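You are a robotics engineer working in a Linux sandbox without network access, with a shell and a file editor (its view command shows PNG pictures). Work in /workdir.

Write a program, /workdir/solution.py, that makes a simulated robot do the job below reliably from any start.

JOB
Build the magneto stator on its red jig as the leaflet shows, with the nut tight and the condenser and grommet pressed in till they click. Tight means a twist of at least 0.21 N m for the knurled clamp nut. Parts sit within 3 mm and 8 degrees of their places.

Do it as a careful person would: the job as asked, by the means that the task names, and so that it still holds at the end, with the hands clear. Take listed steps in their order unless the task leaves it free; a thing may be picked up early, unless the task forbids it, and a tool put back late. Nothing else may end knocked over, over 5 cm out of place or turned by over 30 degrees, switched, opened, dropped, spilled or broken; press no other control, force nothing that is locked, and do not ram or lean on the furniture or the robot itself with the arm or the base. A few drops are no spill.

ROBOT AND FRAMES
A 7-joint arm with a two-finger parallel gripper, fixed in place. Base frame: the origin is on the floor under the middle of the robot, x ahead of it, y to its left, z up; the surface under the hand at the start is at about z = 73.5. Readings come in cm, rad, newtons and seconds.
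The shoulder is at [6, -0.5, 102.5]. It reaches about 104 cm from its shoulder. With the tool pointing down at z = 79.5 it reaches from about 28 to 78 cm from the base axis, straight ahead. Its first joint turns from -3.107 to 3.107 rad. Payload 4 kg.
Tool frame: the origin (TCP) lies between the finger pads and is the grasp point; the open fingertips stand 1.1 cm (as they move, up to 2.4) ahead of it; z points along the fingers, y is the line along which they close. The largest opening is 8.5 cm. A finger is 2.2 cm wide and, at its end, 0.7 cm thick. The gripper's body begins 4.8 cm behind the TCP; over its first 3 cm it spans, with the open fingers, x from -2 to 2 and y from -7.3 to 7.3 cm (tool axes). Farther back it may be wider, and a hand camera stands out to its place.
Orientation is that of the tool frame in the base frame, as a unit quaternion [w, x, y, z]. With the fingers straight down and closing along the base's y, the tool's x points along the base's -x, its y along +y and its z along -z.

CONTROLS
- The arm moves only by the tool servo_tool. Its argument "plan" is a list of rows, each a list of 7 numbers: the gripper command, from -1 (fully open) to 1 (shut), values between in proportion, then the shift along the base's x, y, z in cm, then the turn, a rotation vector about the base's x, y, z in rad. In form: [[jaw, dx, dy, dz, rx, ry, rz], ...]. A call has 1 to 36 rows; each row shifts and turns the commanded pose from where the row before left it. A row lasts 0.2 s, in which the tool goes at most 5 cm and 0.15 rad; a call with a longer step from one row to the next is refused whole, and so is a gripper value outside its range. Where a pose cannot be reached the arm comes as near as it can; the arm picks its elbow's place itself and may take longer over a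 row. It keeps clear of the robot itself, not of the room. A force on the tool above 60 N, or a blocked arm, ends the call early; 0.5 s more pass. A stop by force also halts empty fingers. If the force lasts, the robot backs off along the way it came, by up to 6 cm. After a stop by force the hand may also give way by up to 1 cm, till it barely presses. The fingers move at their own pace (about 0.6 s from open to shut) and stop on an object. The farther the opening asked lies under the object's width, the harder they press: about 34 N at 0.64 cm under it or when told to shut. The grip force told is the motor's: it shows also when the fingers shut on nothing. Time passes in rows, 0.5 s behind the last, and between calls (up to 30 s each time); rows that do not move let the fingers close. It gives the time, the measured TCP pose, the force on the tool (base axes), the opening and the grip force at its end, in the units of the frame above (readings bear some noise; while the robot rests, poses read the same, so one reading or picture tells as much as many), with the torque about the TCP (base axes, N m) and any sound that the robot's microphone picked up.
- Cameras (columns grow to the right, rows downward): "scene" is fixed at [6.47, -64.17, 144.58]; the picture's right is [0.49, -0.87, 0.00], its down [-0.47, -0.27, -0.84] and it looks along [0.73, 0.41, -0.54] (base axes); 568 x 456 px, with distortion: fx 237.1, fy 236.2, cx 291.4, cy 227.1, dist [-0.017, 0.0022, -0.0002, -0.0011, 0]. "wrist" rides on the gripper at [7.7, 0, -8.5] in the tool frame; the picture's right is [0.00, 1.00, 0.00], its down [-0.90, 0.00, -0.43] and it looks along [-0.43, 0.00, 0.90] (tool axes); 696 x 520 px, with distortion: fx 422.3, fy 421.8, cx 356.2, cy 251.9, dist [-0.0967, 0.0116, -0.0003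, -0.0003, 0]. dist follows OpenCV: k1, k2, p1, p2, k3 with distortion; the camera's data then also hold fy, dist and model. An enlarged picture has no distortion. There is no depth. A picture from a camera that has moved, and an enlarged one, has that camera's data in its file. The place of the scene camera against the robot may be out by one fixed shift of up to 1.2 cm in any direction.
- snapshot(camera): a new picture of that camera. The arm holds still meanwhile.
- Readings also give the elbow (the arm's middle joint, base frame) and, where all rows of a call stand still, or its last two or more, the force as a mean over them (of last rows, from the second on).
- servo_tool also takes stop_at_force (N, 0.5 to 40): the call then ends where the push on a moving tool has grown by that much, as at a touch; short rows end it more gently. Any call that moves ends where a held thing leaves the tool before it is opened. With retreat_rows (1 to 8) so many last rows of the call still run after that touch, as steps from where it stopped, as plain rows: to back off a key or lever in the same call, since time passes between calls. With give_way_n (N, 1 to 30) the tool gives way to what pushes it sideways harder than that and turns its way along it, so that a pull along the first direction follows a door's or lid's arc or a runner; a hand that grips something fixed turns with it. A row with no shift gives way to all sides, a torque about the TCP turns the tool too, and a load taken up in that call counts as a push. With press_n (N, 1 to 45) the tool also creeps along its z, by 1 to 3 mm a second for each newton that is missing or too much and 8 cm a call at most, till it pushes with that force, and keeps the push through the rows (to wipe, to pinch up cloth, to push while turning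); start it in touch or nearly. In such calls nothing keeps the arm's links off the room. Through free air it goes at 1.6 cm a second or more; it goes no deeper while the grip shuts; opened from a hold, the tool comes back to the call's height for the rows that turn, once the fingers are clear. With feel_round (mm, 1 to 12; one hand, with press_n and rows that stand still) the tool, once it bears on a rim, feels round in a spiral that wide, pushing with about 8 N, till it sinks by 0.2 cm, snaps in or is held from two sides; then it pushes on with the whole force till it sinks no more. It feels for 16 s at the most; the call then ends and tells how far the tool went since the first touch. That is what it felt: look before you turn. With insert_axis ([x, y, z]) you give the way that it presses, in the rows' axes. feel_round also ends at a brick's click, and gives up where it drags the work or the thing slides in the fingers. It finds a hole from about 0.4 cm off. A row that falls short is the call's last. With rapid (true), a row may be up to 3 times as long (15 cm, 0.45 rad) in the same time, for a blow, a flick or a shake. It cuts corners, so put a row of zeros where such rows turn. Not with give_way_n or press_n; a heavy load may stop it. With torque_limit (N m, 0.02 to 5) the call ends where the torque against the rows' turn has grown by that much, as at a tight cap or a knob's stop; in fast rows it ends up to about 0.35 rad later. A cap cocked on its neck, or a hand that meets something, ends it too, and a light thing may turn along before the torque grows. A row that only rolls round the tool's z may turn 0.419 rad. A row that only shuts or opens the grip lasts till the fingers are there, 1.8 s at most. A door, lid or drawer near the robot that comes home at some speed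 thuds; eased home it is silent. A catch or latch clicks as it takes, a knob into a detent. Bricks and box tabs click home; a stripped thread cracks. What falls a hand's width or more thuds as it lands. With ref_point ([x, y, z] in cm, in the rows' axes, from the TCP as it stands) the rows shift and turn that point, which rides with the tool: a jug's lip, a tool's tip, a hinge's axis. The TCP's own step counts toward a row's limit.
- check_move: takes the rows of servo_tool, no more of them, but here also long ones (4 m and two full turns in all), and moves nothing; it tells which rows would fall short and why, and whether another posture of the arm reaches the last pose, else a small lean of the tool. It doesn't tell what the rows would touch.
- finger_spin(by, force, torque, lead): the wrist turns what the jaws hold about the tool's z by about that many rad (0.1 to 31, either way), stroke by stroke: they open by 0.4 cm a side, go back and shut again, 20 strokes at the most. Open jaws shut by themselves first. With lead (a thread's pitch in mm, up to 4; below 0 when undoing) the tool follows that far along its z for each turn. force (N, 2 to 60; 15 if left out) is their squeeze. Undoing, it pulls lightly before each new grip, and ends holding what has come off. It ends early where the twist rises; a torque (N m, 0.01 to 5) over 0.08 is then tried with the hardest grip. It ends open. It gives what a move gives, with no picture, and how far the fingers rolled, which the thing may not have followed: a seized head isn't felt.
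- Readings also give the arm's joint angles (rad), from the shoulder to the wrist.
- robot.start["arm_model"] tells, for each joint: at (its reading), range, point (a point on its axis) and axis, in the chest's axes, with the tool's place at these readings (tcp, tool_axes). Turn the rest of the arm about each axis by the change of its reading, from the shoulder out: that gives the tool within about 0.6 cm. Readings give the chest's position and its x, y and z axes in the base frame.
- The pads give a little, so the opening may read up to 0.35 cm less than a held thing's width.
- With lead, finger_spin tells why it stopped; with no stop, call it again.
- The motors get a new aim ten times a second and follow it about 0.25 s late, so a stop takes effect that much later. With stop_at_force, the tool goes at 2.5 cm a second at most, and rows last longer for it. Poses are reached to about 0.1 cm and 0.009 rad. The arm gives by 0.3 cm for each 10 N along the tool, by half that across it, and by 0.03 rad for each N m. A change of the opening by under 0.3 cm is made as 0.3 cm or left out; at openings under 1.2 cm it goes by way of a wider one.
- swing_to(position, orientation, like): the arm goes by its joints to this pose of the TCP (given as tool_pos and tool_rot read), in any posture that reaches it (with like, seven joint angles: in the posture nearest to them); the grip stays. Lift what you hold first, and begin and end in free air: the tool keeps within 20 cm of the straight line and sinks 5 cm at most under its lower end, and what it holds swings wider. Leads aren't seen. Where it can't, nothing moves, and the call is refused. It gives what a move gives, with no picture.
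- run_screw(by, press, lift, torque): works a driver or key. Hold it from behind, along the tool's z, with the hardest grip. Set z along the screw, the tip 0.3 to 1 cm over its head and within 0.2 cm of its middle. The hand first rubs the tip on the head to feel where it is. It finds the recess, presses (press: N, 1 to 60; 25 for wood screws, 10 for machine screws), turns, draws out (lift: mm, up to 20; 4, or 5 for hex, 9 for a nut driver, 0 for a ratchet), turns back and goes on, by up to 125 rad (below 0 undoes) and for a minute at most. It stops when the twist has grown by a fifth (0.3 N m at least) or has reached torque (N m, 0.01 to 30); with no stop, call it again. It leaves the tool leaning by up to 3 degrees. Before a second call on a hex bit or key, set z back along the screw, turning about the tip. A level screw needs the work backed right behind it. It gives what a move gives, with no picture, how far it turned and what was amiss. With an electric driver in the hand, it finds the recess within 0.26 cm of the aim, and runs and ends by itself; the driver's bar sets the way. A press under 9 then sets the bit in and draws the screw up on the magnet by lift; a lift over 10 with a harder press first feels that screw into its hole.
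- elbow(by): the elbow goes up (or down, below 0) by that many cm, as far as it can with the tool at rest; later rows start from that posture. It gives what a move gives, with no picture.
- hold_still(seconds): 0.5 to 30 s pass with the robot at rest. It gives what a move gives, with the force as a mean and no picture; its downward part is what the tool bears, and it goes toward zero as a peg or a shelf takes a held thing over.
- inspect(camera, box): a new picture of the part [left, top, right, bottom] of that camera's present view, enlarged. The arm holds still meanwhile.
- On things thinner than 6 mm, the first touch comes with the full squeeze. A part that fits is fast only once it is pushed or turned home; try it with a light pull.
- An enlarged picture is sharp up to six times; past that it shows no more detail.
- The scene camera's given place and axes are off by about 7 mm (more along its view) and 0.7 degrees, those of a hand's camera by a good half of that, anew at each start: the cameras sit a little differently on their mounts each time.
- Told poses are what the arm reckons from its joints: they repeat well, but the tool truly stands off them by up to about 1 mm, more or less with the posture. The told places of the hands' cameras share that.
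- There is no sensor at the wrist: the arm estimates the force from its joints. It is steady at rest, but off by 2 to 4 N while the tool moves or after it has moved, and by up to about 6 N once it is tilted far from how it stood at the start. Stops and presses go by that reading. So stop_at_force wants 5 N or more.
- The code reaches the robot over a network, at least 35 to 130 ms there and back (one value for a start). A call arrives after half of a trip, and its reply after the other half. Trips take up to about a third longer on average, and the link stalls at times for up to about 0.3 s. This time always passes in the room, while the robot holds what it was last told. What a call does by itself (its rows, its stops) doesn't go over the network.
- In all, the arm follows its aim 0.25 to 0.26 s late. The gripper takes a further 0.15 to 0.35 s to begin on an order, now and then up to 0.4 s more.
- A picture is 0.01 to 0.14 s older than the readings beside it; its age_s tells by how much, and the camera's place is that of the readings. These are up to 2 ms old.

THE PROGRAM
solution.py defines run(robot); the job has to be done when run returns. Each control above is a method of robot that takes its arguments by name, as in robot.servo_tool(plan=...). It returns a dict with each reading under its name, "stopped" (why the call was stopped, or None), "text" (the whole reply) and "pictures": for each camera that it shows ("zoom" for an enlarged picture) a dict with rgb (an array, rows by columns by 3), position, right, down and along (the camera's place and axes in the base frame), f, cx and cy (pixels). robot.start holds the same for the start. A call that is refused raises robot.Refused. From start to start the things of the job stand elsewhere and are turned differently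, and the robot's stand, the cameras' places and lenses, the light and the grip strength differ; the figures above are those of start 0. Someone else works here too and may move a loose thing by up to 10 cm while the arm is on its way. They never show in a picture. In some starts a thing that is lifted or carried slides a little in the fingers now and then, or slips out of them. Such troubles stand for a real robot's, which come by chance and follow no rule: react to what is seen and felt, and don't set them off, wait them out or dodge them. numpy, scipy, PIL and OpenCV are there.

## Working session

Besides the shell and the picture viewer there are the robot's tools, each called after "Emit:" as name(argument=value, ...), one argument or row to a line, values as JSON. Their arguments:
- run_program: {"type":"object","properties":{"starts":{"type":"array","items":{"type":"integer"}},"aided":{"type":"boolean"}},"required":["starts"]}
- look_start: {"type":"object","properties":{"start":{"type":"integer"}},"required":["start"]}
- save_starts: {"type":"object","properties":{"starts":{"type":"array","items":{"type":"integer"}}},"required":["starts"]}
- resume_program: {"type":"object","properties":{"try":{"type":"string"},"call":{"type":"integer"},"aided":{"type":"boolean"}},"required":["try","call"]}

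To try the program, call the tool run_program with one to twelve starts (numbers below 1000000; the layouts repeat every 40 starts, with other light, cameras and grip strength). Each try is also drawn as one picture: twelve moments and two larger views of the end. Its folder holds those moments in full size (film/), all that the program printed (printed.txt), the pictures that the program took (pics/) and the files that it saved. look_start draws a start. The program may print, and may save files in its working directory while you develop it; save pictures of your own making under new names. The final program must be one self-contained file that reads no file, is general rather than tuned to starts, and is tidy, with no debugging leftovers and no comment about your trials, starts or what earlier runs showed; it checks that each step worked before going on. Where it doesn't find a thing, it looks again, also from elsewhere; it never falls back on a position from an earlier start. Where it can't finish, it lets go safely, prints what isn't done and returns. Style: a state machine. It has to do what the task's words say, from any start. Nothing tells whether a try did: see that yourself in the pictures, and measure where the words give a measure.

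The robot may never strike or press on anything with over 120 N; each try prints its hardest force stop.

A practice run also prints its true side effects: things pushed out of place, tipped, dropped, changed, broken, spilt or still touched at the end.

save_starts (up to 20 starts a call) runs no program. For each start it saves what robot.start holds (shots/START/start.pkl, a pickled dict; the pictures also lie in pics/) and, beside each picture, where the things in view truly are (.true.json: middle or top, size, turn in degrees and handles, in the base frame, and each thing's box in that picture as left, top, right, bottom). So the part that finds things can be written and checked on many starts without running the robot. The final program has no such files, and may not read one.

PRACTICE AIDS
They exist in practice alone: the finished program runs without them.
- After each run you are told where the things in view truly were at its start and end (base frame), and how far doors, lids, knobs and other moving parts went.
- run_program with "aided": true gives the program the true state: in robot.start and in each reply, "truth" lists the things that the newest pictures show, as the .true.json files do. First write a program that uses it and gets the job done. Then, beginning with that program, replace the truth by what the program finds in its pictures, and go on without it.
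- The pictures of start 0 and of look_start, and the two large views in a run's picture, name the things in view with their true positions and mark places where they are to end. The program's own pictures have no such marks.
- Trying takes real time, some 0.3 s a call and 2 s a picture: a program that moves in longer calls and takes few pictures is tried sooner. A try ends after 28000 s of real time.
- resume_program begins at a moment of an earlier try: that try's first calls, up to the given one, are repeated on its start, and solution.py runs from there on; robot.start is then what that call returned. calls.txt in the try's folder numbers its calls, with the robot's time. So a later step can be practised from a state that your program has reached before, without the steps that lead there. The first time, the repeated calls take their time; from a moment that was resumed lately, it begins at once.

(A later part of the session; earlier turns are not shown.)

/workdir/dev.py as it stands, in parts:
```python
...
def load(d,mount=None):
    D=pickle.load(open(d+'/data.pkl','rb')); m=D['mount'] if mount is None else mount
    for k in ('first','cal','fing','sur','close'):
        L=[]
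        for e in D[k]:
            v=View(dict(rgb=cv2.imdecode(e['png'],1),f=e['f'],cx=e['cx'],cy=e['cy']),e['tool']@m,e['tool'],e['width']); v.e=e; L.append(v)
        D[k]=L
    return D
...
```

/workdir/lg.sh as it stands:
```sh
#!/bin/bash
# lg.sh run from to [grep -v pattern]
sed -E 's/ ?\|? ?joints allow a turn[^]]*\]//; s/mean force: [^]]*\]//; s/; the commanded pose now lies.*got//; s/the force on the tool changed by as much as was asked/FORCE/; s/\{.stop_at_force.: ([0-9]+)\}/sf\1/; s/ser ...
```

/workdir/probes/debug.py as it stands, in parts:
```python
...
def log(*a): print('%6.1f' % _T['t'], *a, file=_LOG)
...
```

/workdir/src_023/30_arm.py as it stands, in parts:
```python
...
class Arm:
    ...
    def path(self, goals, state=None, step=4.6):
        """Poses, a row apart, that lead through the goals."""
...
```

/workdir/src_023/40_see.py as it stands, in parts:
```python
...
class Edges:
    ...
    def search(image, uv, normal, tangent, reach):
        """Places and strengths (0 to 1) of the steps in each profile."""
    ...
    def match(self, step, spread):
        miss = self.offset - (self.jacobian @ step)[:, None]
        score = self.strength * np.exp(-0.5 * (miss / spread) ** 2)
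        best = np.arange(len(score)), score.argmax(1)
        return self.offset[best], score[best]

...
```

```bash
cd /workdir && cat probes/debug.py | head -120; cat rs.py
```

```text
# ======== development harness (not part of the final program)
import os, time, re, pickle, traceback
np.set_printoptions(suppress=True, precision=2, linewidth=200)
_START = int(re.findall(r'start(\d+)', os.getcwd())[-1]) if re.findall(r'start(\d+)', os.getcwd()) else -1
_LOG = open('log.txt', 'w', buffering=1)
_T = dict(t=0.0, n=0, pic=0, calls=0, t0=time.time(), job=None)
def log(*a): print('%6.1f' % _T['t'], *a, file=_LOG)
def _jig(p):
    j = _T['job']
    return apply(inv(j.bench.jig.pose), p) if j and j.bench else np.asarray(p)
_KEYS = set()
class _Robot:
    def __init__(s, r): s.r, s.start, s.Refused = r, r.start, r.Refused
    def __getattr__(s, name):
        def call(**k):
            _T['calls'] += 1
            r = getattr(s.r, name)(**k)
            if name in ('inspect', 'snapshot'): return r
            _T['t'] = r.get('time_s', _T['t'])
            o = {a: (np.round(b, 2) if a == 'insert_axis' else b) for a, b in k.items() if a != 'plan'}
            tx = r['text']
            extra = ' | '.join(l for l in tx.split('\n') if l.strip() and not re.match(r'(time_s|tool_pos|tool_rot|contact_force|moment|grip_width|finger_force|joint angles|elbow|chest)', l))
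            if 'tool_pos' in r:
                log('    #%d %s %d' % (_T['calls'], name[:6], len(k.get('plan', []))), o or '', _jig(r['tool_pos']), 'F', np.round(r['contact_force'], 0), 'w', r['grip_width'], 'e%.0f' % r['elbow'][2], 'q7 %.1f' % r['joint angles'][6], extra[:420])
            return r
        return call
_fit0 = Fit.__init__
def _fit(self, views, model, pose, reach, others=(), held=None):
    import sys
    who = sys._getframe(1).f_code.co_name
    _fit0(self, views, model, pose, reach, others, held)
    if who in ('polish', 'calibrate', '<listcomp>', 'find_leaflet', 'lay_flat', '<genexpr>'): return
    _T['n'] += 1
    a, b = apply(pose, model.middle), apply(self.pose, model.middle)
    R = views[0].tool[:3, :3] if who == 'refit_grip' else np.eye(3)
    log('   fit%d %s sup %.2f seen %.0f' % (_T['n'], who, self.support, self.seen), 'shift', (b - a) @ R, 'turn', np.degrees(turn_of(self.pose @ inv(pose)) @ R).round(1))
    ims = []
    for v, e, sc in zip(views, self.edges, self.scores):
        im = (255 * (v.rgb[..., ::-1] / 255.) ** 0.8).astype(np.uint8).copy()
        for (u, w), s in zip(e.uv, sc): cv2.circle(im, (int(u * 8), int(w * 8)), 9, (0, 255, 0) if s > .15 else (0, 0, 255), -1, cv2.LINE_AA, 3)
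        cv2.putText(im, '%d %s' % (_T['n'], who), (5, 25), 0, 0.9, (0, 255, 255), 2); ims.append(cv2.resize(im, (696, 520)))
    os.makedirs('fit', exist_ok=True); cv2.imwrite('fit/%03d.jpg' % _T['n'], np.hstack(ims[:2]))
Fit.__init__ = _fit
def _desc(p): return '%s %s t%.0f s%.0f/%.2f' % (p.kind.name, _jig(p.middle).round(1), np.degrees(np.arccos(np.clip(p.pose[2, 2], -1, 1))), getattr(p, 'score', 0), getattr(p, 'support', 0))
_study0 = Bench.study
def _study(self, views, point, radius, *a, **k):
    r = _study0(self, views, point, radius, *a, **k)
    if r or len(views) > 1: log('   study', '; '.join(_desc(p) for p in r))
    return r
Bench.study = _study
_pick0 = Planner.pick
def _pick(self, part, seat, *a, **k):
    r = _pick0(self, part, seat, *a, **k)
    if r and 'least' not in k:
        g = r[0]; pin = [q for q in part.kind.pinches if q[1] == g.width][0]; o = apply(inv(g.at), pin[0][:3, 3]); T = part.pose @ g.at
        log('   plan w%.2f tilt%.0f cam%s u%.2f d%.2f play%.2f' % (g.width, np.degrees(tilt_of(T)), 'hi' if T[2, 0] > 0 else 'lo', o[0], tip(g.width) - o[2], r[1]))
    return r
Planner.pick = _pick
_cl0 = Planner.clutch
def _cl(self, part, *a):
    r = _cl0(self, part, *a); log('   clutch', r and ('w%.2f tilt%.0f' % (r[0].width, np.degrees(tilt_of(part.pose @ r[0].at))), r[0].at[:3, 1])); return r
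Planner.clutch = _cl
def _wrap(name):
    f = getattr(Job, name)
    def g(self):
        log(name.upper(), self.seat.kind.name if self.seat else '', self.trouble if name in ('recover', 'give_up') else '', 'p%d' % _T['pic'], '(real %.0f cpu %.0f)' % (time.time() - _T['t0'], time.process_time()) if name == 'next_seat' else '')
        _dump()
        if _T['t'] > 2500: raise RuntimeError('time cap')
        try:
            return f(self)
        except (ValueError, cv2.error):
            log('Error', traceback.format_exc()); raise
    g.__name__ = name
    setattr(Job, name, g)
for _n, _f in list(vars(Job).items()):
    if callable(_f) and _f.__code__.co_argcount == 1 and _n not in ('run', 'held', 'check_hold', 'holds', 'withdraw', 'enter', 'click_home'): _wrap(_n)
_snap0 = Eyes.snap
def _snap(self, *a, **k):
    v = _snap0(self, *a, **k); _T['pic'] += 1
    j = _T['job']; _VIEWS.append((_T['pic'], _T['t'], v.pose, v.tool, v.width))
    return v
_VIEWS = []
Eyes.snap = _snap
def _dump():
    j = _T['job']
    if j.bench:
        B = j.bench
        _STATES.append(dict(t=_T['t'], pic=_T['pic'], jig=B.jig.pose, leaflet=B.leaflet, colour=B.colour, mount=j.eyes.mount, loose=[(p.kind.name, p.pose) for p in B.loose], lumps=[(p.kind.name, p.pose) for p in B.lumps],
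            seats=[(s.kind.name, s.at, s.filled) for s in B.seats], seat=B.seats.index(j.seat) if j.seat else None, part=j.part and (j.part.kind.name, j.part.pose), grip=j.grip and (j.grip.kind.name, j.grip.at, j.grip.width), tool=j.arm.pose, roll=j.arm.roll))
        pickle.dump(dict(states=_STATES, views=_VIEWS), open('state.pkl', 'wb'))
_STATES = []
_SKIP = {}
_ns = Job.next_seat
def _next(self):
    if not hasattr(self, 'cut'):
        self.cut = True; log('   loose', Counter(p.kind.name for p in self.bench.loose), 'lumps', [_desc(p) for p in self.bench.lumps])
        self.bench.seats = [s for k, s in enumerate(self.bench.seats) if k not in _SKIP.get(_START, ())]
    return _ns(self)
Job.next_seat = _next
def run(robot):
    job = _T['job'] = Job(_Robot(robot))
    try:
        job.run()
    except Exception as e:
        log(traceback.format_exc()); print(repr(e)[:150])
    print('filled', sum(s.filled for s in job.bench.seats) if job.bench else 0, 'sim %.0f real %.0f cpu %.0f' % (_T['t'], time.time() - _T['t0'], time.process_time()))
"""Replay of a run's state.pkl: R=Run('013_start4'); R.view(n); B,arm,S=R.at(t)"""
from dev import *
import time
KN={k.name:k for k in KINDS}
class Run:
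    def __init__(s,r):
        s.r=r; d=pickle.load(open(f'runs/{r}/state.pkl','rb')); s.states=d['states']; s.views={v[0]:v for v in d['views']}
        s.files=sorted(glob.glob(f'runs/{r}/pics/*zoom.png'),key=lambda f:int(os.path.basename(f).split('_')[0])); s.start=int(r.split('start')[1])
    def view(s,n):
        _,t,pose,tool,w=s.views[n]; return View(loadpic(s.files[n-1]),pose,tool,w)
    def at(s,t,k=-1):
        S=[x for x in s.states if x['t']<=t+0.06]; S=[x for x in S if x['t']==S[-1]['t']][k]
        B=Bench.__new__(Bench); B.jig=Part(Kind('jig',JIG,[],[]),S['jig']); B.colour=S['colour']; B.leaflet=S['leaflet']
        full=leaflet_steps(B.jig); B.seats=[]; i=0
        for name,at,filled in S['seats']:
            while full[i].kind.name!=name: i+=1
            full[i].at,full[i].filled=at,filled; B.seats.append(full[i]); i+=1
        B.rack=[Seat(PEG,Seat(Kind('rack',FIXTURES,[],[]),B.jig,shift(),0),at,1.25,.7,tilt=MOST_TILT) for at in RACK_HOLES]
        B.loose=[Part(KN[n],T) for n,T in S['loose']]; B.lumps=[Part(KN[n],T) for n,T in S['lumps']]
        class FR: start=pickle.load(open('shots/0/start.pkl','rb'))
        arm=Arm(FR); arm.pose=arm.aim=S['tool']; arm.roll=S['roll']
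        S=dict(S); S['seat']=None if S['seat'] is None else B.seats[S['seat']]
        if S['part']: S['part']=next((p for p in B.loose if np.allclose(p.pose,S['part'][1])),Part(KN[S['part'][0]],S['part'][1]))
        if S['grip']: S['grip']=Grip(KN[S['grip'][0]],*S['grip'][1:])
        return B,arm,S
def desc(B,p): return '%s %s t%.0f s%.1f/%.2f'%(p.kind.name,apply(inv(B.jig.pose),p.middle).round(1),np.degrees(np.arccos(np.clip(p.pose[2,2],-1,1))),p.score,p.support)
```

```bash
cd /workdir && cat src/40_see.py
```

```text
# ---------------------------------------------------------------- pictures and edge fitting

def camera_pose(picture):
    axes = np.array([picture['right'], picture['down'], picture['along']], float).T
    return frame(picture['position'], Rotation.from_matrix(axes).as_rotvec())


def sample(image, uv):
    """The image's values at pixel places of shape (rows, columns, 2)."""
    uv = uv.astype(np.float32)
    return cv2.remap(image, uv[..., 0], uv[..., 1], cv2.INTER_LINEAR, borderMode=cv2.BORDER_REPLICATE)


class View:
    """A picture without distortion, with the camera's pose and the hand's as it was taken."""

    def __init__(self, picture, pose, tool=None, width=OPEN):
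        self.rgb, self.f = picture['rgb'], picture['f']
        self.centre = np.array([picture['cx'], picture['cy']])
        self.size = np.array(self.rgb.shape[1::-1])
        self.pose, self.tool, self.width = pose, tool, width

    @cached_property
    def smooth(self):
        return cv2.GaussianBlur(self.rgb.astype(np.float32), (0, 0), 1.0)

    @property
    def eye(self):
        return self.pose[:3, 3]

    def fingers(self):
        return [(FINGER, self.tool @ at) for at in finger_frames(self.width)]

    def pixels(self, pts):
        q = apply(inv(self.pose), pts)
        return q[..., :2] / np.maximum(q[..., 2:], 0.1) * self.f + self.centre

    def rays(self, uv):
        flat = (np.asarray(uv, float) - self.centre) / self.f
        return unit(np.concatenate([flat, np.ones_like(flat[..., :1])], -1)) @ self.pose[:3, :3].T

    def ground(self, uv, z):
        """Where the rays through these pixels meet the level z."""
        rays = self.rays(uv)
        return self.eye + rays * (z - self.eye[2]) / np.minimum(rays[..., 2:], -1e-3)

    def inside(self, uv, margin=3):
        return ((uv > margin) & (uv < self.size - 1 - margin)).all(-1)

    def scale(self, point):
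        """Pixels for each cm at that point."""
        return self.f / max((point - self.eye) @ self.pose[:3, 2], 9.0)

    def clear(self, pts, others, margin=0.03):
        """Which points are in the picture and not behind one of the (model, pose) pairs."""
        free = self.inside(self.pixels(pts))
        for model, pose in others:
            back = inv(pose)
            free[free] = ~model.hides(apply(back, self.eye), apply(back, pts[free]), margin)
        return free


class Edges:
    """The picture's edges within reach (pixels) of a model's, sought along their normals."""

    def __init__(self, view, model, pose, reach, others):
        idx = model.seen_edges(apply(inv(pose), view.eye))
        idx = idx[view.clear(apply(pose, model.pts[idx]), others)]
        self.idx, p = idx, model.pts[idx]
        A = inv(view.pose) @ pose
        q, run = apply(A, p), model.along[idx] @ A[:3, :3].T
        flat, zoom = q[:, :2] / q[:, 2:], view.f / q[:, 2:]
        tangent = (run[:, :2] - flat * run[:, 2:]) * zoom
        self.length = model.length[idx] * norm(tangent) / zoom[:, 0]
        self.weight = np.minimum(model.length[idx] * norm(tangent) / 8, 1)
        tangent = unit(tangent)
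        normal = np.c_[-tangent[:, 1], tangent[:, 0]]
        pull = (np.c_[normal, -(normal * flat).sum(1)] * zoom) @ A[:3, :3]
        self.jacobian = np.c_[pull, np.cross(p, pull)]
        self.uv = flat * view.f + view.centre
        self.offset, self.strength = self.search(view.smooth, self.uv, normal, tangent, reach)

    @staticmethod
    def search(image, uv, normal, tangent, reach):
        """Places and strengths (0 to 1) of the steps in each profile."""
        if not len(uv):
            return np.zeros((0, 1)), np.zeros((0, 1))
        steps = np.arange(-int(reach) - 2, int(reach) + 3.0)
        line = uv[:, None] + normal[:, None] * steps[:, None]
        profile = sum(sample(image, line + tangent[:, None] * s) for s in (-1.5, 0, 1.5)) / 3
        change = (profile[:, 2:] - profile[:, :-2]) / 2
        slope, contrast = norm(change), norm(change / (profile[:, 1:-1] + 20))[:, 1:-1]
        before, here, after = slope[:, :-2], slope[:, 1:-1], slope[:, 2:]
        bulge = np.maximum(2 * here - before - after, 1e-9)
        sharp = np.maximum(contrast - 0.015, 0) * ((here > before) & (here >= after))
        return steps[2:-2] + np.clip((after - before) / (2 * bulge), -0.5, 0.5), sharp / (sharp + 0.05)

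    def match(self, step, spread):
        miss = self.offset - (self.jacobian @ step)[:, None]
        score = self.strength * np.exp(-0.5 * (miss / spread) ** 2)
        best = np.arange(len(score)), score.argmax(1)
        return self.offset[best], score[best]

    def votes(self, steps, spread):
        """How well the edges match after each of many steps."""
        some = slice(None, None, len(self.uv) // 200 + 1)
        count = self.strength.shape[1]
        near = np.exp(-0.5 * (np.subtract.outer(np.arange(count), np.arange(count)) / spread) ** 2)
        table = (np.float32(self.strength[some, :, None]) * np.float32(near)).max(1, initial=0)
        table = np.pad(table, ((0, 0), (1, 1))) * self.weight[some, None] * some.step
        at = np.clip(self.jacobian[some] @ steps.T + count // 2 + 1.5, 0, count + 1).astype(int)
        return np.take_along_axis(table, at, 1).sum(0)

    def terms(self, step, spread):
        """Normal equations for the model's shift and turn, in its own axes."""
        offset, score = self.match(step, spread)
        weighted = self.jacobian.T * (self.weight * score / max(spread, 1) ** 2)
        return weighted @ self.jacobian, weighted @ offset


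def carried(T):
    """Maps a small shift and turn in T's outer axes to the same in its own axes."""
    back = inv(T)
    R = back[:3, :3]
    return np.block([[R, np.cross(back[:3, 3], R.T).T], [np.zeros((3, 3)), R]])


def trust(pose, about, shifts, turns):
    """How firmly a pose is held, given its spread along and round the axes of the frame about."""
    to = carried(inv(pose) @ about)
    spread = np.r_[np.broadcast_to(shifts, 3), np.broadcast_to(turns, 3)]
    return to.T @ np.diag(spread ** -2.0) @ to


def best_step(sights, held, home, wide):
    """The step that draws the edges onto the pictures', against the pull (held, home) of the guess.

    A sight is (edges, reach in pixels, map from the step to its model's own step). A wide
    search first lets a cloud of trial steps close in on the best match.
    """
    step = np.zeros(len(held))
    if wide:
        rng, root = np.random.default_rng(0), np.linalg.cholesky(inv(held))
        best = step[None]
        for size, blur in ((1.0, 0.12), (0.4, 0.08), (0.15, 0.05), (0.06, 0.03)):
            steps = best[rng.integers(len(best), size=700)]
            steps = np.vstack([best, steps + size * rng.standard_normal(steps.shape) @ root.T])
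            votes = sum(e.votes(steps @ chain.T, max(reach * blur, 1.2)) for e, reach, chain in sights)
            best = steps[np.argsort(-votes + 0.5 * ((steps @ held) * steps).sum(1))[:int(4 + 30 * size)]]
        step = best[0]
    for part in (0.08, 0.05) if wide else (0.5, 0.35, 0.25, 0.17):
        matrix, vector = held, home
        for edges, reach, chain in sights:
            a, b = edges.terms(chain @ step, max(reach * part, 1.2))
            matrix, vector = matrix + chain.T @ a @ chain, vector + chain.T @ b
        step = np.linalg.solve(matrix, vector)
    return step


class Fit:
    """A model's pose, drawn onto the edges in some views from a guess that is off by up to reach."""

    def __init__(self, views, model, pose, reach, others=(), held=None):
        guess, middle = pose, pose @ frame(model.middle)
        held = trust(pose, middle, reach / 2, reach / 2 / model.radius) if held is None else held
        scales = [v.scale(middle[:3, 3]) for v in views]
        while True:
            pixels = reach * max(scales)
            sights = [(Edges(v, model, pose, max(reach * s, 3), [*v.fingers(), *others]),
                       max(reach * s, 3), np.eye(6)) for v, s in zip(views, scales)]
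            wide = pixels > 8 and pose is guess
            step = best_step(sights, held, held @ step_between(pose, guess), wide)
            pose, reach = stepped(pose, step), reach / (4 if wide else 2.5)
            if pixels <= 4:
                break
        self.pose, self.edges = pose, [sight[0] for sight in sights]
        self.scores = [e.match(step, 1.5)[1] for e in self.edges]
        length, score = np.concatenate([e.length for e in self.edges]), np.concatenate(self.scores)
        self.seen = length.sum()
        self.support = (length * (score > 0.15)).sum() / max(self.seen, 1e-6)


class Eyes:
    """The hand's camera: takes enlarged pictures and knows where it truly sits on the hand."""

    def __init__(self, arm):
        self.arm, self.lens = arm, arm.robot.start['pictures']['wrist']
        self.mount = CAMERA

    def snap(self, point=None, radius=0.0):
        """A view that takes in the radius round the point, or all that the camera sees."""
        size = np.array(self.lens['rgb'].shape[1::-1], float)
        middle, half = size / 2, size / 2
        if point is not None:
            q = apply(inv(self.arm.pose @ self.mount), point)
            flat = q[:2] / q[2]
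            middle = flat * (1 + self.lens['dist'][0] * (flat @ flat)) * self.lens['f']
            half = half * np.clip(radius / q[2] * self.lens['f'] / half[1], 1 / 6, 1)
            middle = np.clip(middle + (self.lens['cx'], self.lens['cy']), half, size - half)
        box = [int(round(v)) for v in (*(middle - half), *(middle + half))]
        picture = self.arm.robot.inspect(camera='wrist', box=box)['pictures']['zoom']
        tool = frame(self.arm.pose[:3, 3], turn_of(camera_pose(picture) @ inv(CAMERA)))
        return View(picture, tool @ self.mount, tool, self.arm.width)

    def viewpoint(self, point, yaw, distance, slant, side=0.0):
        """The tool pose that sees the point from that distance, slant from above and off to one side."""
        eye = point + distance * apply(rot_z(yaw), unit(np.array([-np.sin(slant), side, np.cos(slant)])))
        tool = upright((0, 0, 0), yaw) @ rot_y(-max(slant - 0.55, 0))
        return moved(tool, eye - (tool @ self.mount)[:3, 3])

    def calibrate(self, views, finger_views, jig):
        """Finds the camera's mount from views of the jig and the fingers; returns the jig's pose."""
        held = np.diag(np.r_[[0.4] * 3, [0.008] * 3, [2] * 3, 0.002, 0.002, 0.2] ** -2.0)
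        matrix, vector = held.copy(), np.zeros(12)
        for view in views:
            alone = Fit([view], JIG, jig, 1.5, held=trust(jig, jig, 0.6, (0.012, 0.012, 0.04)))
            chain = np.c_[-carried(inv(view.pose) @ jig), np.eye(6)]
            weighted = chain.T @ trust(jig, jig, 0.06, 0.005) * alone.support ** 4
            matrix, vector = matrix + weighted @ chain, vector + weighted @ step_between(jig, alone.pose)
        step = np.linalg.solve(matrix, vector)
        jig = self.remount(step, jig, views + finger_views)

        def sights(things, reach):
            return [(Edges(v, model, pose, max(reach * v.scale(pose[:3, 3]), 3), others),
                     max(reach * v.scale(pose[:3, 3]), 3),
                     np.c_[-carried(inv(v.pose) @ pose), np.eye(6) * (model is JIG)])
                    for v, model, pose, others in things]

        fingers = [(v, *finger, ()) for v in finger_views for finger in v.fingers()]
        loose = matrix / 9
        jig = self.remount(best_step(sights(fingers, 0.45), loose, np.zeros(12), True), jig,
                           views + finger_views)
        for reach in (0.15, 0.08, 0.04, 0.03):
            home = held @ np.r_[step_between(self.mount, CAMERA), 0, 0, 0, -jig[2, 1], jig[2, 0], 0]
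            both = sights([(v, JIG, jig, v.fingers()) for v in views], 2 * reach)
            both += sights(fingers, min(reach, 0.05))
            jig = self.remount(best_step(both, held, home, False), jig, views + finger_views)
        return jig

    def remount(self, step, jig, views):
        self.mount = stepped(self.mount, step[:6])
        for view in views:
            view.pose = view.tool @ self.mount
        return stepped(jig, step[6:])
```

```bash
cd /workdir && cat > q16.py <<'E'
import sys,re,glob,pickle,numpy as np,os
for d in sorted(glob.glob('runs/02[234]_start*')+glob.glob('runs/01[5-9]_start*')):
    if not os.path.exists(d+'/state.pkl'): continue
    S=pickle.load(open(d+'/state.pkl','rb'))['states']
    if not S: continue
    out=[];cur=None
    for l in open(d+'/log.txt'):
        m=re.match(r'\s*[\d.]+ ([A-Z_]+) (.*?) +p\d+',l)
        if m: cur=(m.group(1),m.group(2).strip()); first=True
        m=re.search(r'seated sup ([\d.]+) seen \d+ shift \[(.*?)\]',l)
        if m and cur[0]=='CHECK' and first and 'coil' not in cur[1]:
            out.append('%s%.2f'%(cur[1][:2],float(m.group(2).split()[2]))); first=False
    print(d[5:],'z%.2f'%S[0]['jig'][2,3],'m',np.round(S[0]['mount'][:3,3],2),' '.join(out))
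E
python3 q16.py | cut -c1-210
```

```text
015_start10 z77.45 m [ 7.71  0.12 -7.85] ba0.15 co0.08 wa-0.01 nu-0.00 pe0.08 pe0.09 pe0.11 pe0.06 pe0.12 pe0.32 pe0.08 te0.05 pi0.06 gr0.08 co0.03
015_start12 z77.56 m [ 7.81  0.07 -8.52] ba0.12 co0.06 wa0.02 nu0.00 pe0.10 pe0.13 pe0.10 pe0.09 pe0.11 pe0.11 te0.08 pi0.05 gr0.10 co0.04
015_start14 z77.51 m [ 7.78  0.16 -8.38] ba0.15 co0.13 wa-0.00 nu0.03 pe0.11 pe0.08 pe0.12 pe0.05 pe0.04 pe0.07 te0.06 pi0.10 gr0.04 co0.06
015_start2 z77.51 m [ 7.48  0.17 -8.6 ] ba0.12 co0.05 wa-0.02 nu0.00 pe0.10 pe0.10 pe0.08 pe0.05 pe0.12 pe0.19 te0.07 pi0.07 gr0.19 gr-0.12 co0.05
015_start6 z77.47 m [ 7.61  0.11 -8.52] ba0.19 co0.22 wa-0.00 nu0.00 pe0.09 pe0.04 pe0.11 pe0.10 pe0.07 pe0.11 te0.12
015_start7 z77.54 m [ 7.43  0.18 -8.68] ba0.12 co0.06 wa-0.02 nu0.02 pe0.08 pe0.08 pe0.08 pe0.11 pe0.09 pe0.07 te0.05 pi0.08 gr0.08 co0.15 co0.14 co0.17 co0.16 co0.17
015_start8 z77.59 m [ 7.34 -0.29 -7.91] ba0.08 co0.13 wa-0.01 nu-0.31 nu-0.26 nu-0.30 nu-0.28 nu-0.30 nu-0.29 nu-0.28 nu-0.29 nu-0.27
015_start9 z77.53 m [ 7.34 -0.24 -8.34] ba0.09 co0.02 wa-0.03 nu0.01 pe0.08 pe0.14 pe0.08 pe0.13 pe0.04 pe0.07 te-0.00 pi0.05 gr0.01 co0.05
022_start11 z77.53 m [ 7.07 -0.14 -7.97] ba0.09 co0.07 wa-0.02 nu0.02 pe0.10 pe0.11 pe0.07 pe0.09 pe0.11 pe0.07 te0.05 pi0.08 gr0.10 co0.07
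022_start13 z77.62 m [ 7.85 -0.17 -8.39] ba0.05 co0.12 wa0.01 nu0.00 pe0.10 pe0.12 pe0.18 pe0.09 pe0.11 pe0.07 te0.00 pi-0.01 gr0.06 co-0.00
022_start15 z77.64 m [ 7.79 -0.47 -8.34] ba0.08 co0.13 wa-0.02 nu-0.01 pe0.08 pe0.08 pe0.10 pe0.07 pe0.10 pe0.06 te0.04 pi0.03 gr0.06 co0.03
022_start16 z77.56 m [ 7.97 -0.02 -8.57] ba0.11 co0.11 wa-0.03 nu0.01 pe0.10 pe0.11 pe0.08 pe0.11 pe0.08 pe0.12 te0.08 pi0.05 gr0.07 co-0.04
022_start17 z77.52 m [ 7.68 -0.22 -7.86] ba0.18 co0.29 co0.20 wa-0.07 nu0.05
022_start18 z77.57 m [ 7.58 -0.05 -8.09] ba0.09 co0.13 wa-0.02 nu0.00 pe0.09 pe0.13 pe0.10 pe0.05 pe0.11 pe0.08 te0.03 pi0.05 gr0.07 co0.04
022_start19 z77.55 m [ 7.13  0.   -8.  ] ba0.05 co0.06 wa-0.01 nu0.02
022_start20 z77.57 m [ 7.33 -0.09 -8.59] ba0.15 co0.15 wa-0.01 nu-0.02
022_start6 z77.51 m [ 7.61  0.13 -8.52] ba0.11 co0.15 wa-0.01 nu0.03 pe0.09 pe0.07 pe0.08 pe0.13 pe0.08 pe0.08 te0.02 pi0.09 gr0.04 co0.09
022_start8 z77.61 m [ 7.34 -0.29 -7.91] ba0.05 co0.10 wa-0.03 nu0.03 pe0.09 pe0.05 pe0.08 pe0.11 pe0.10 pe0.07 te0.04 pi0.03 gr0.06 co0.08
024_start21 z77.58 m [ 6.97  0.02 -7.76] ba0.10 co0.10 wa-0.02 nu0.01 pe0.08 pe0.08 pe0.10 pe0.06 pe0.05 pe0.09 te0.02 pi0.03 gr0.10 co0.02
024_start22 z77.61 m [ 7.97 -0.32 -8.66] ba0.09 co0.03 wa-0.02 nu0.00 pe0.09 pe0.06 pe0.07 pe0.08 pe0.09 pe0.09 te0.02 pi0.03 gr0.06 co0.03
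024_start23 z77.60 m [ 7.62 -0.03 -8.72] ba0.11 co0.07 wa-0.02 nu-0.03 pe0.08 pe0.09 pe0.08 pe0.08 pe0.10 pe0.07 te0.02 pi0.03 gr0.06 co0.19 co0.08
024_start24 z77.51 m [ 7.81  0.11 -8.29] ba0.12 co0.08 wa-0.01 nu0.00 pe0.07 pe0.09 pe0.11 pe0.10 pe0.09 pe0.07 te0.07 pi0.04 gr0.08 co0.04
024_start25 z77.63 m [ 7.38  0.11 -8.41] ba0.07 co0.11 wa0.01 nu-0.01 pe0.13 pe0.05 pe0.14 pe0.08 pe0.07 pe0.14 te0.06 pi0.08 gr0.06 co0.03
024_start26 z77.51 m [ 8.22  0.06 -9.18] ba0.12 co0.05 wa0.00 nu0.02 pe0.10 pe0.11 pe0.12 pe0.06 pe0.13 pe0.08 te0.07 pi0.06 gr0.07 co0.04
024_start27 z77.57 m [ 7.53  0.11 -8.67] ba0.13 co0.08 wa0.05 nu0.01 pe0.06 pe0.10 pe0.09 pe0.05 pe0.10 pe0.00 te0.03 pi0.10 gr0.07 co0.06
024_start28 z77.49 m [ 7.04  0.01 -8.13] ba0.08 co0.09 wa-0.04 nu0.01 pe0.14 pe0.11 pe0.06 pe0.11 pe0.09 pe0.05 te0.05 pi0.05 gr0.04 co0.02
024_start29 z77.48 m [ 7.75  0.09 -8.49] ba0.15 co0.24 co0.22 co0.26
024_start30 z77.52 m [ 7.65  0.11 -8.71] ba0.11 co0.08 wa0.02 nu0.03 pe0.10 pe0.10 pe0.16 pe0.13 pe0.10 pe0.10 te0.08 pi-0.01 gr0.16 co-0.04
```

```bash
cd /workdir && for r in 22 23 24 25 26 30; do echo "== $r"; ./lg.sh 024_start$r 0 3000 | grep -B7 -A4 "RECOVER" | cut -c1-230; done
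```

```text
== 22
 584.9 #239 1 [ -3.85 -22.16 2.13] F [-1. 1. 0.] w 3.88 e131 q7 0.1
 587.3 #240 9 sf7 [ -3.96 -22.18 -0.16] F [-0. 1. 1.] w 3.88 e130 q7 0.1
 588.6 #241 1 [ -3.97 -22.08 -0.18] F [-0. 1. 1.] w 2.8 e130 q7 0.1 
 590.0 #242 4 [ -3.87 -22.16 2.86] F [-1. 1. -2.] w 2.8 e132 q7 0.1
 590.0 CARRY copper coil p73 
 590.0 SET_DOWN copper coil p73 
 592.2 #243 16 [-8.56 -7.64 4.95] F [-0. 1. 0.] w 0.0 e135 q7 0.1 | stopped in row 6: the held thing left the tool; the commanded pose is now the measured one
 592.2 RECOVER copper coil the part has left the fingers p73 
 593.4 #244 3 [-8.57 -7.58 8.96] F [ 0. 1. -0.] w 0.0 e137 q7 0.1
 593.4 CHOOSE copper coil p73 
 593.4 SEARCH copper coil p73 
 595.7 #245 8 [ 2.6 -3.38 20.51] F [-2. 0. 0.] w 8.52 e133 q7 0.2
== 23
 0.0 FIND_JIG p0 
 1.6 #1 5 [ 55.23 -1.21 108.95] F [ 1. -2. 0.] w 8.52 e138 q7 3.0
 1.6 CALIBRATE p1 
 4.2 #3 16 [ 68.86 -1.92 105.66] F [ 1. 0. -0.] w 8.52 e121 q7 3.1 out of reach, approached as far as the arm can: row 4 (row 4: joint 6, 7 at its end (1 is at the shoulder); short by 1.6 cm and 0.0 rad)
 5.0 #5 11 [ 69.2 -1.86 105.45] F [ 1. -1. 0.] w 8.52 e121 q7 3.1 out of reach, approached as far as the arm can: row 1 (row 1: joint 6, 7 at its end (1 is at the shoulder); short by 1.9 cm and 0.0 rad)
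 6.4 #7 36 [ 71.72 -1.89 104.69] F [ 1. -1. -1.] w 8.52 e121 q7 3.1 out of reach, approached as far as the arm can: row 3 (row 3: joint 4, 6, 7 at its end (1 is at the shoulder); short by 0.6 cm and 0.052 rad)
 6.4 RECOVER row 1 steps farther than a row can; nothing moved p3 
 7.4 #9 3 [ 71.51 -1.91 105.59] F [ 1. -1. -2.] w 8.52 e122 q7 3.1 out of reach, approached as far as the arm can: row 2 (row 2: joint 4, 6, 7 at its end (1 is at the shoulder); short by 2.1 cm and 0.0 rad)
 7.4 FIND_JIG p3 
 10.2 #10 10 [ 45.96 -28.73 109.04] F [ 2. 0. -1.] w 8.52 e129 q7 2.7
 10.2 CALIBRATE p4 
--
 522.2 plan w1.50 tilt22 camhi u-0.30 d0.50 play0.55
 529.4 #214 21 [ 11.82 -33.84 2.72] F [ 2. -1. 1.] w 2.56 e120 q7 -0.1
 529.4 fit62 pick sup 0.88 seen 12 shift [-0. -0.15 -0. ] turn [ 0. -0.1 -0.5]
 530.4 #216 1 [ 11.97 -33.89 1.81] F [ 1. -0. 0.] w 2.56 e119 q7 -0.1
 532.7 #217 9 sf7 [ 12.27 -33.52 -0.4 ] F [2. 0. 1.] w 2.56 e118 q7 -0.1
 533.9 #218 1 [ 12.33 -33.53 -0.25] F [ 1. -1. 1.] w 1.52 e118 q7 -0.1 
 535.4 #219 4 [ 12.3 -33.49 2.63] F [ 1. 0. -1.] w 0.0 e119 q7 -0.1 | stopped in row 4: the held thing left the tool; the commanded pose is now the measured one
 535.4 RECOVER copper coil the part has left the fingers p68 
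 536.7 #220 3 [ 12.26 -33.45 6.62] F [ 1. -1. 0.] w 0.0 e121 q7 -0.1
 536.7 CHOOSE copper coil p68 
 536.7 SEARCH copper coil p68 
 542.5 #221 26 [ 1.51 -23.99 19.55] F [ 0. 0. -0.] w 8.52 e127 q7 2.3
== 24
 441.9 #165 2 [0.11 5.71 3.46] F [-1. -0. -1.] w 2.79 e131 q7 -1.7
 446.2 #166 19 sf7 [0.04 3.99 3.52] F [-3. 2. -0.] w 2.79 e131 q7 -1.6
 447.8 #167 1 [0.15 3.93 3.49] F [-0. 0. -1.] w 3.35 e131 q7 -1.6 
 449.0 #168 3 [0.13 6.29 3.47] F [-1. -3. -1.] w 3.35 e131 q7 -1.7
 449.0 PUSH_COIL blue coil p53 
 450.3 #169 3 [0.03 7.4 6.55] F [-1. -1. -0.] w 2.79 e132 q7 -1.7
 452.2 #170 7 sf7 [-0.04 7.79 4.98] F [ 0. -1. 1.] w 2.79 e131 q7 -1.7 | stopped in row 6: FORCE
 452.2 RECOVER blue coil the fingers met something p53 
 453.4 #171 3 [0.01 7.79 9.03] F [ 0. -1. -1.] w 2.79 e133 q7 -1.7
 453.4 CHECK blue coil p53 
 455.5 #172 7 [-6.99 1.94 13.34] F [-0. -1. -2.] w 8.52 e138 q7 -2.0
 458.4 #174 11 [ 2.79 -0.61 13.96] F [-2. -0. 1.] w 8.52 e134 q7 -1.0
--
1425.2 PICK condenser p222 
1425.2 clutch ('w2.85 tilt0', array([-0.31, 0.59, 0.74]))
1435.0 #775 10 [ 7.62 -21.45 3.32] F [-0. 0. -2.] w 3.24 e128 q7 0.2
1435.0 fit266 pick sup 0.86 seen 15 shift [-0.04 -0.01 0.02] turn [-0.3 0.3 0.2]
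1435.8 #777 1 [ 7.57 -21.46 2.38] F [ 2. 0. -1.] w 3.24 e128 q7 0.2
1438.9 #778 9 sf7 [ 7.63 -21.47 0.12] F [ 0. -1. -1.] w 3.24 e126 q7 0.2
1440.3 #779 1 [ 7.82 -21.52 0.9 ] F [-1. -2. 6.] w 0.0 e127 q7 0.2 
1440.3 RECOVER condenser the part has left the fingers p223 
1441.6 #780 3 [ 7.58 -21.51 4.19] F [ 1. -1. -1.] w 0.0 e128 q7 0.2
1441.6 CHOOSE condenser p223 
1441.6 SEARCH condenser p223 
1446.3 #781 20 [ 6.01 -9.72 20.92] F [ 0. -2. -1.] w 8.52 e134 q7 1.5
== 25
 434.7 fit43 pick sup 0.97 seen 22 shift [ 0.03 -0.02 0. ] turn [ 0.1 0.3 -0.1]
 435.6 #167 1 [-3.91 17.98 1.79] F [2. 0. 1.] w 3.93 e131 q7 -0.9
 437.9 #168 9 sf7 [-3.91 17.96 -0.5 ] F [ 0. -3. 3.] w 3.93 e130 q7 -0.9
 439.1 #169 1 [-3.91 17.96 -0.49] F [ 0. -3. 3.] w 2.81 e130 q7 -0.9 
 440.5 #170 4 [-3.91 18.01 2.53] F [ 2. -1. 0.] w 2.81 e132 q7 -0.9
 440.5 CARRY blue coil p55 
 443.3 #171 12 [-0.06 6.9 5.9 ] F [ 2. -1. 1.] w 0.0 e132 q7 -1.5 | stopped in row 12: the held thing left the tool; the commanded pose is now the measured one
 443.3 RECOVER blue coil the part has left the fingers p55 
 444.5 #172 3 [-0.13 6.93 9.9 ] F [ 2. -2. 1.] w 0.0 e134 q7 -1.6
 444.5 CHOOSE blue coil p55 
 444.5 SEARCH blue coil p55 
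 452.0 #173 34 [ 1.33 21.7 19.92] F [ 3. -3. 0.] w 8.53 e132 q7 1.5
== 26
 83.6 fit1 pick sup 0.93 seen 114 shift [0.02 0.02 0.02] turn [-0.1 0.2 -0. ]
 84.5 #49 1 [ 7.07 23.51 2.04] F [ 2. -1. 0.] w 4.71 e123 q7 -2.6
 86.9 #50 9 sf7 [ 7.13 23.55 -0.25] F [ 2. 1. -0.] w 4.71 e122 q7 -2.6
 88.2 #51 1 [ 7.11 23.56 -0.26] F [ 1. 1. -1.] w 3.56 e122 q7 -2.6 
 89.8 #52 4 [ 7.15 23.54 2.77] F [ 1. 2. -2.] w 3.56 e124 q7 -2.6
 89.8 CARRY back plate p23 
 90.9 #53 10 [ 7.13 23.48 9.19] F [ 1. -0. 0.] w 0.0 e126 q7 -2.6 | stopped in row 3: the held thing left the tool; the commanded pose is now the measured one
 90.9 RECOVER back plate the part has left the fingers p23 
 92.2 #54 3 [ 7.17 23.44 13.2 ] F [1. 0. 1.] w 0.0 e127 q7 -2.6
 92.2 CHOOSE back plate p23 
 92.2 SEARCH back plate p23 
 95.5 #55 12 [ 9.28 11.94 20.07] F [0. 0. 2.] w 8.53 e130 q7 -1.5
== 30
1316.4 PICK condenser p192 
1316.4 clutch ('w2.97 tilt17', array([0.37, 0.4 , 0.84]))
1327.4 #664 22 [ 16.76 -16.77 2.15] F [ 0. -1. 0.] w 3.36 e119 q7 -0.3
1327.4 fit218 pick sup 0.87 seen 15 shift [ 0.01 -0.07 0.02] turn [-0. 0. 0.2]
1328.4 #666 1 [ 16.72 -16.82 1.22] F [-1. -1. 1.] w 3.36 e119 q7 -0.3
1330.8 #667 9 sf7 [ 16.74 -16.8 -1.07] F [-0. -1. 1.] w 3.36 e118 q7 -0.3
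1332.1 #668 1 [ 16.99 -16.76 0.01] F [-2. 0. 11.] w 0.0 e118 q7 -0.3 
1332.1 RECOVER condenser the part has left the fingers p193 
1333.3 #669 3 [ 16.73 -16.79 3. ] F [-1. -0. 0.] w 0.0 e120 q7 -0.3 | stopped in row 3: the held thing left the tool; the commanded pose is now the measured one
1333.3 CHOOSE condenser p193 
1333.3 SEARCH condenser p193 
1338.2 #670 21 [ 4.32 -23.87 19.55] F [ 0. 1. -0.] w 8.51 e127 q7 -1.8
```

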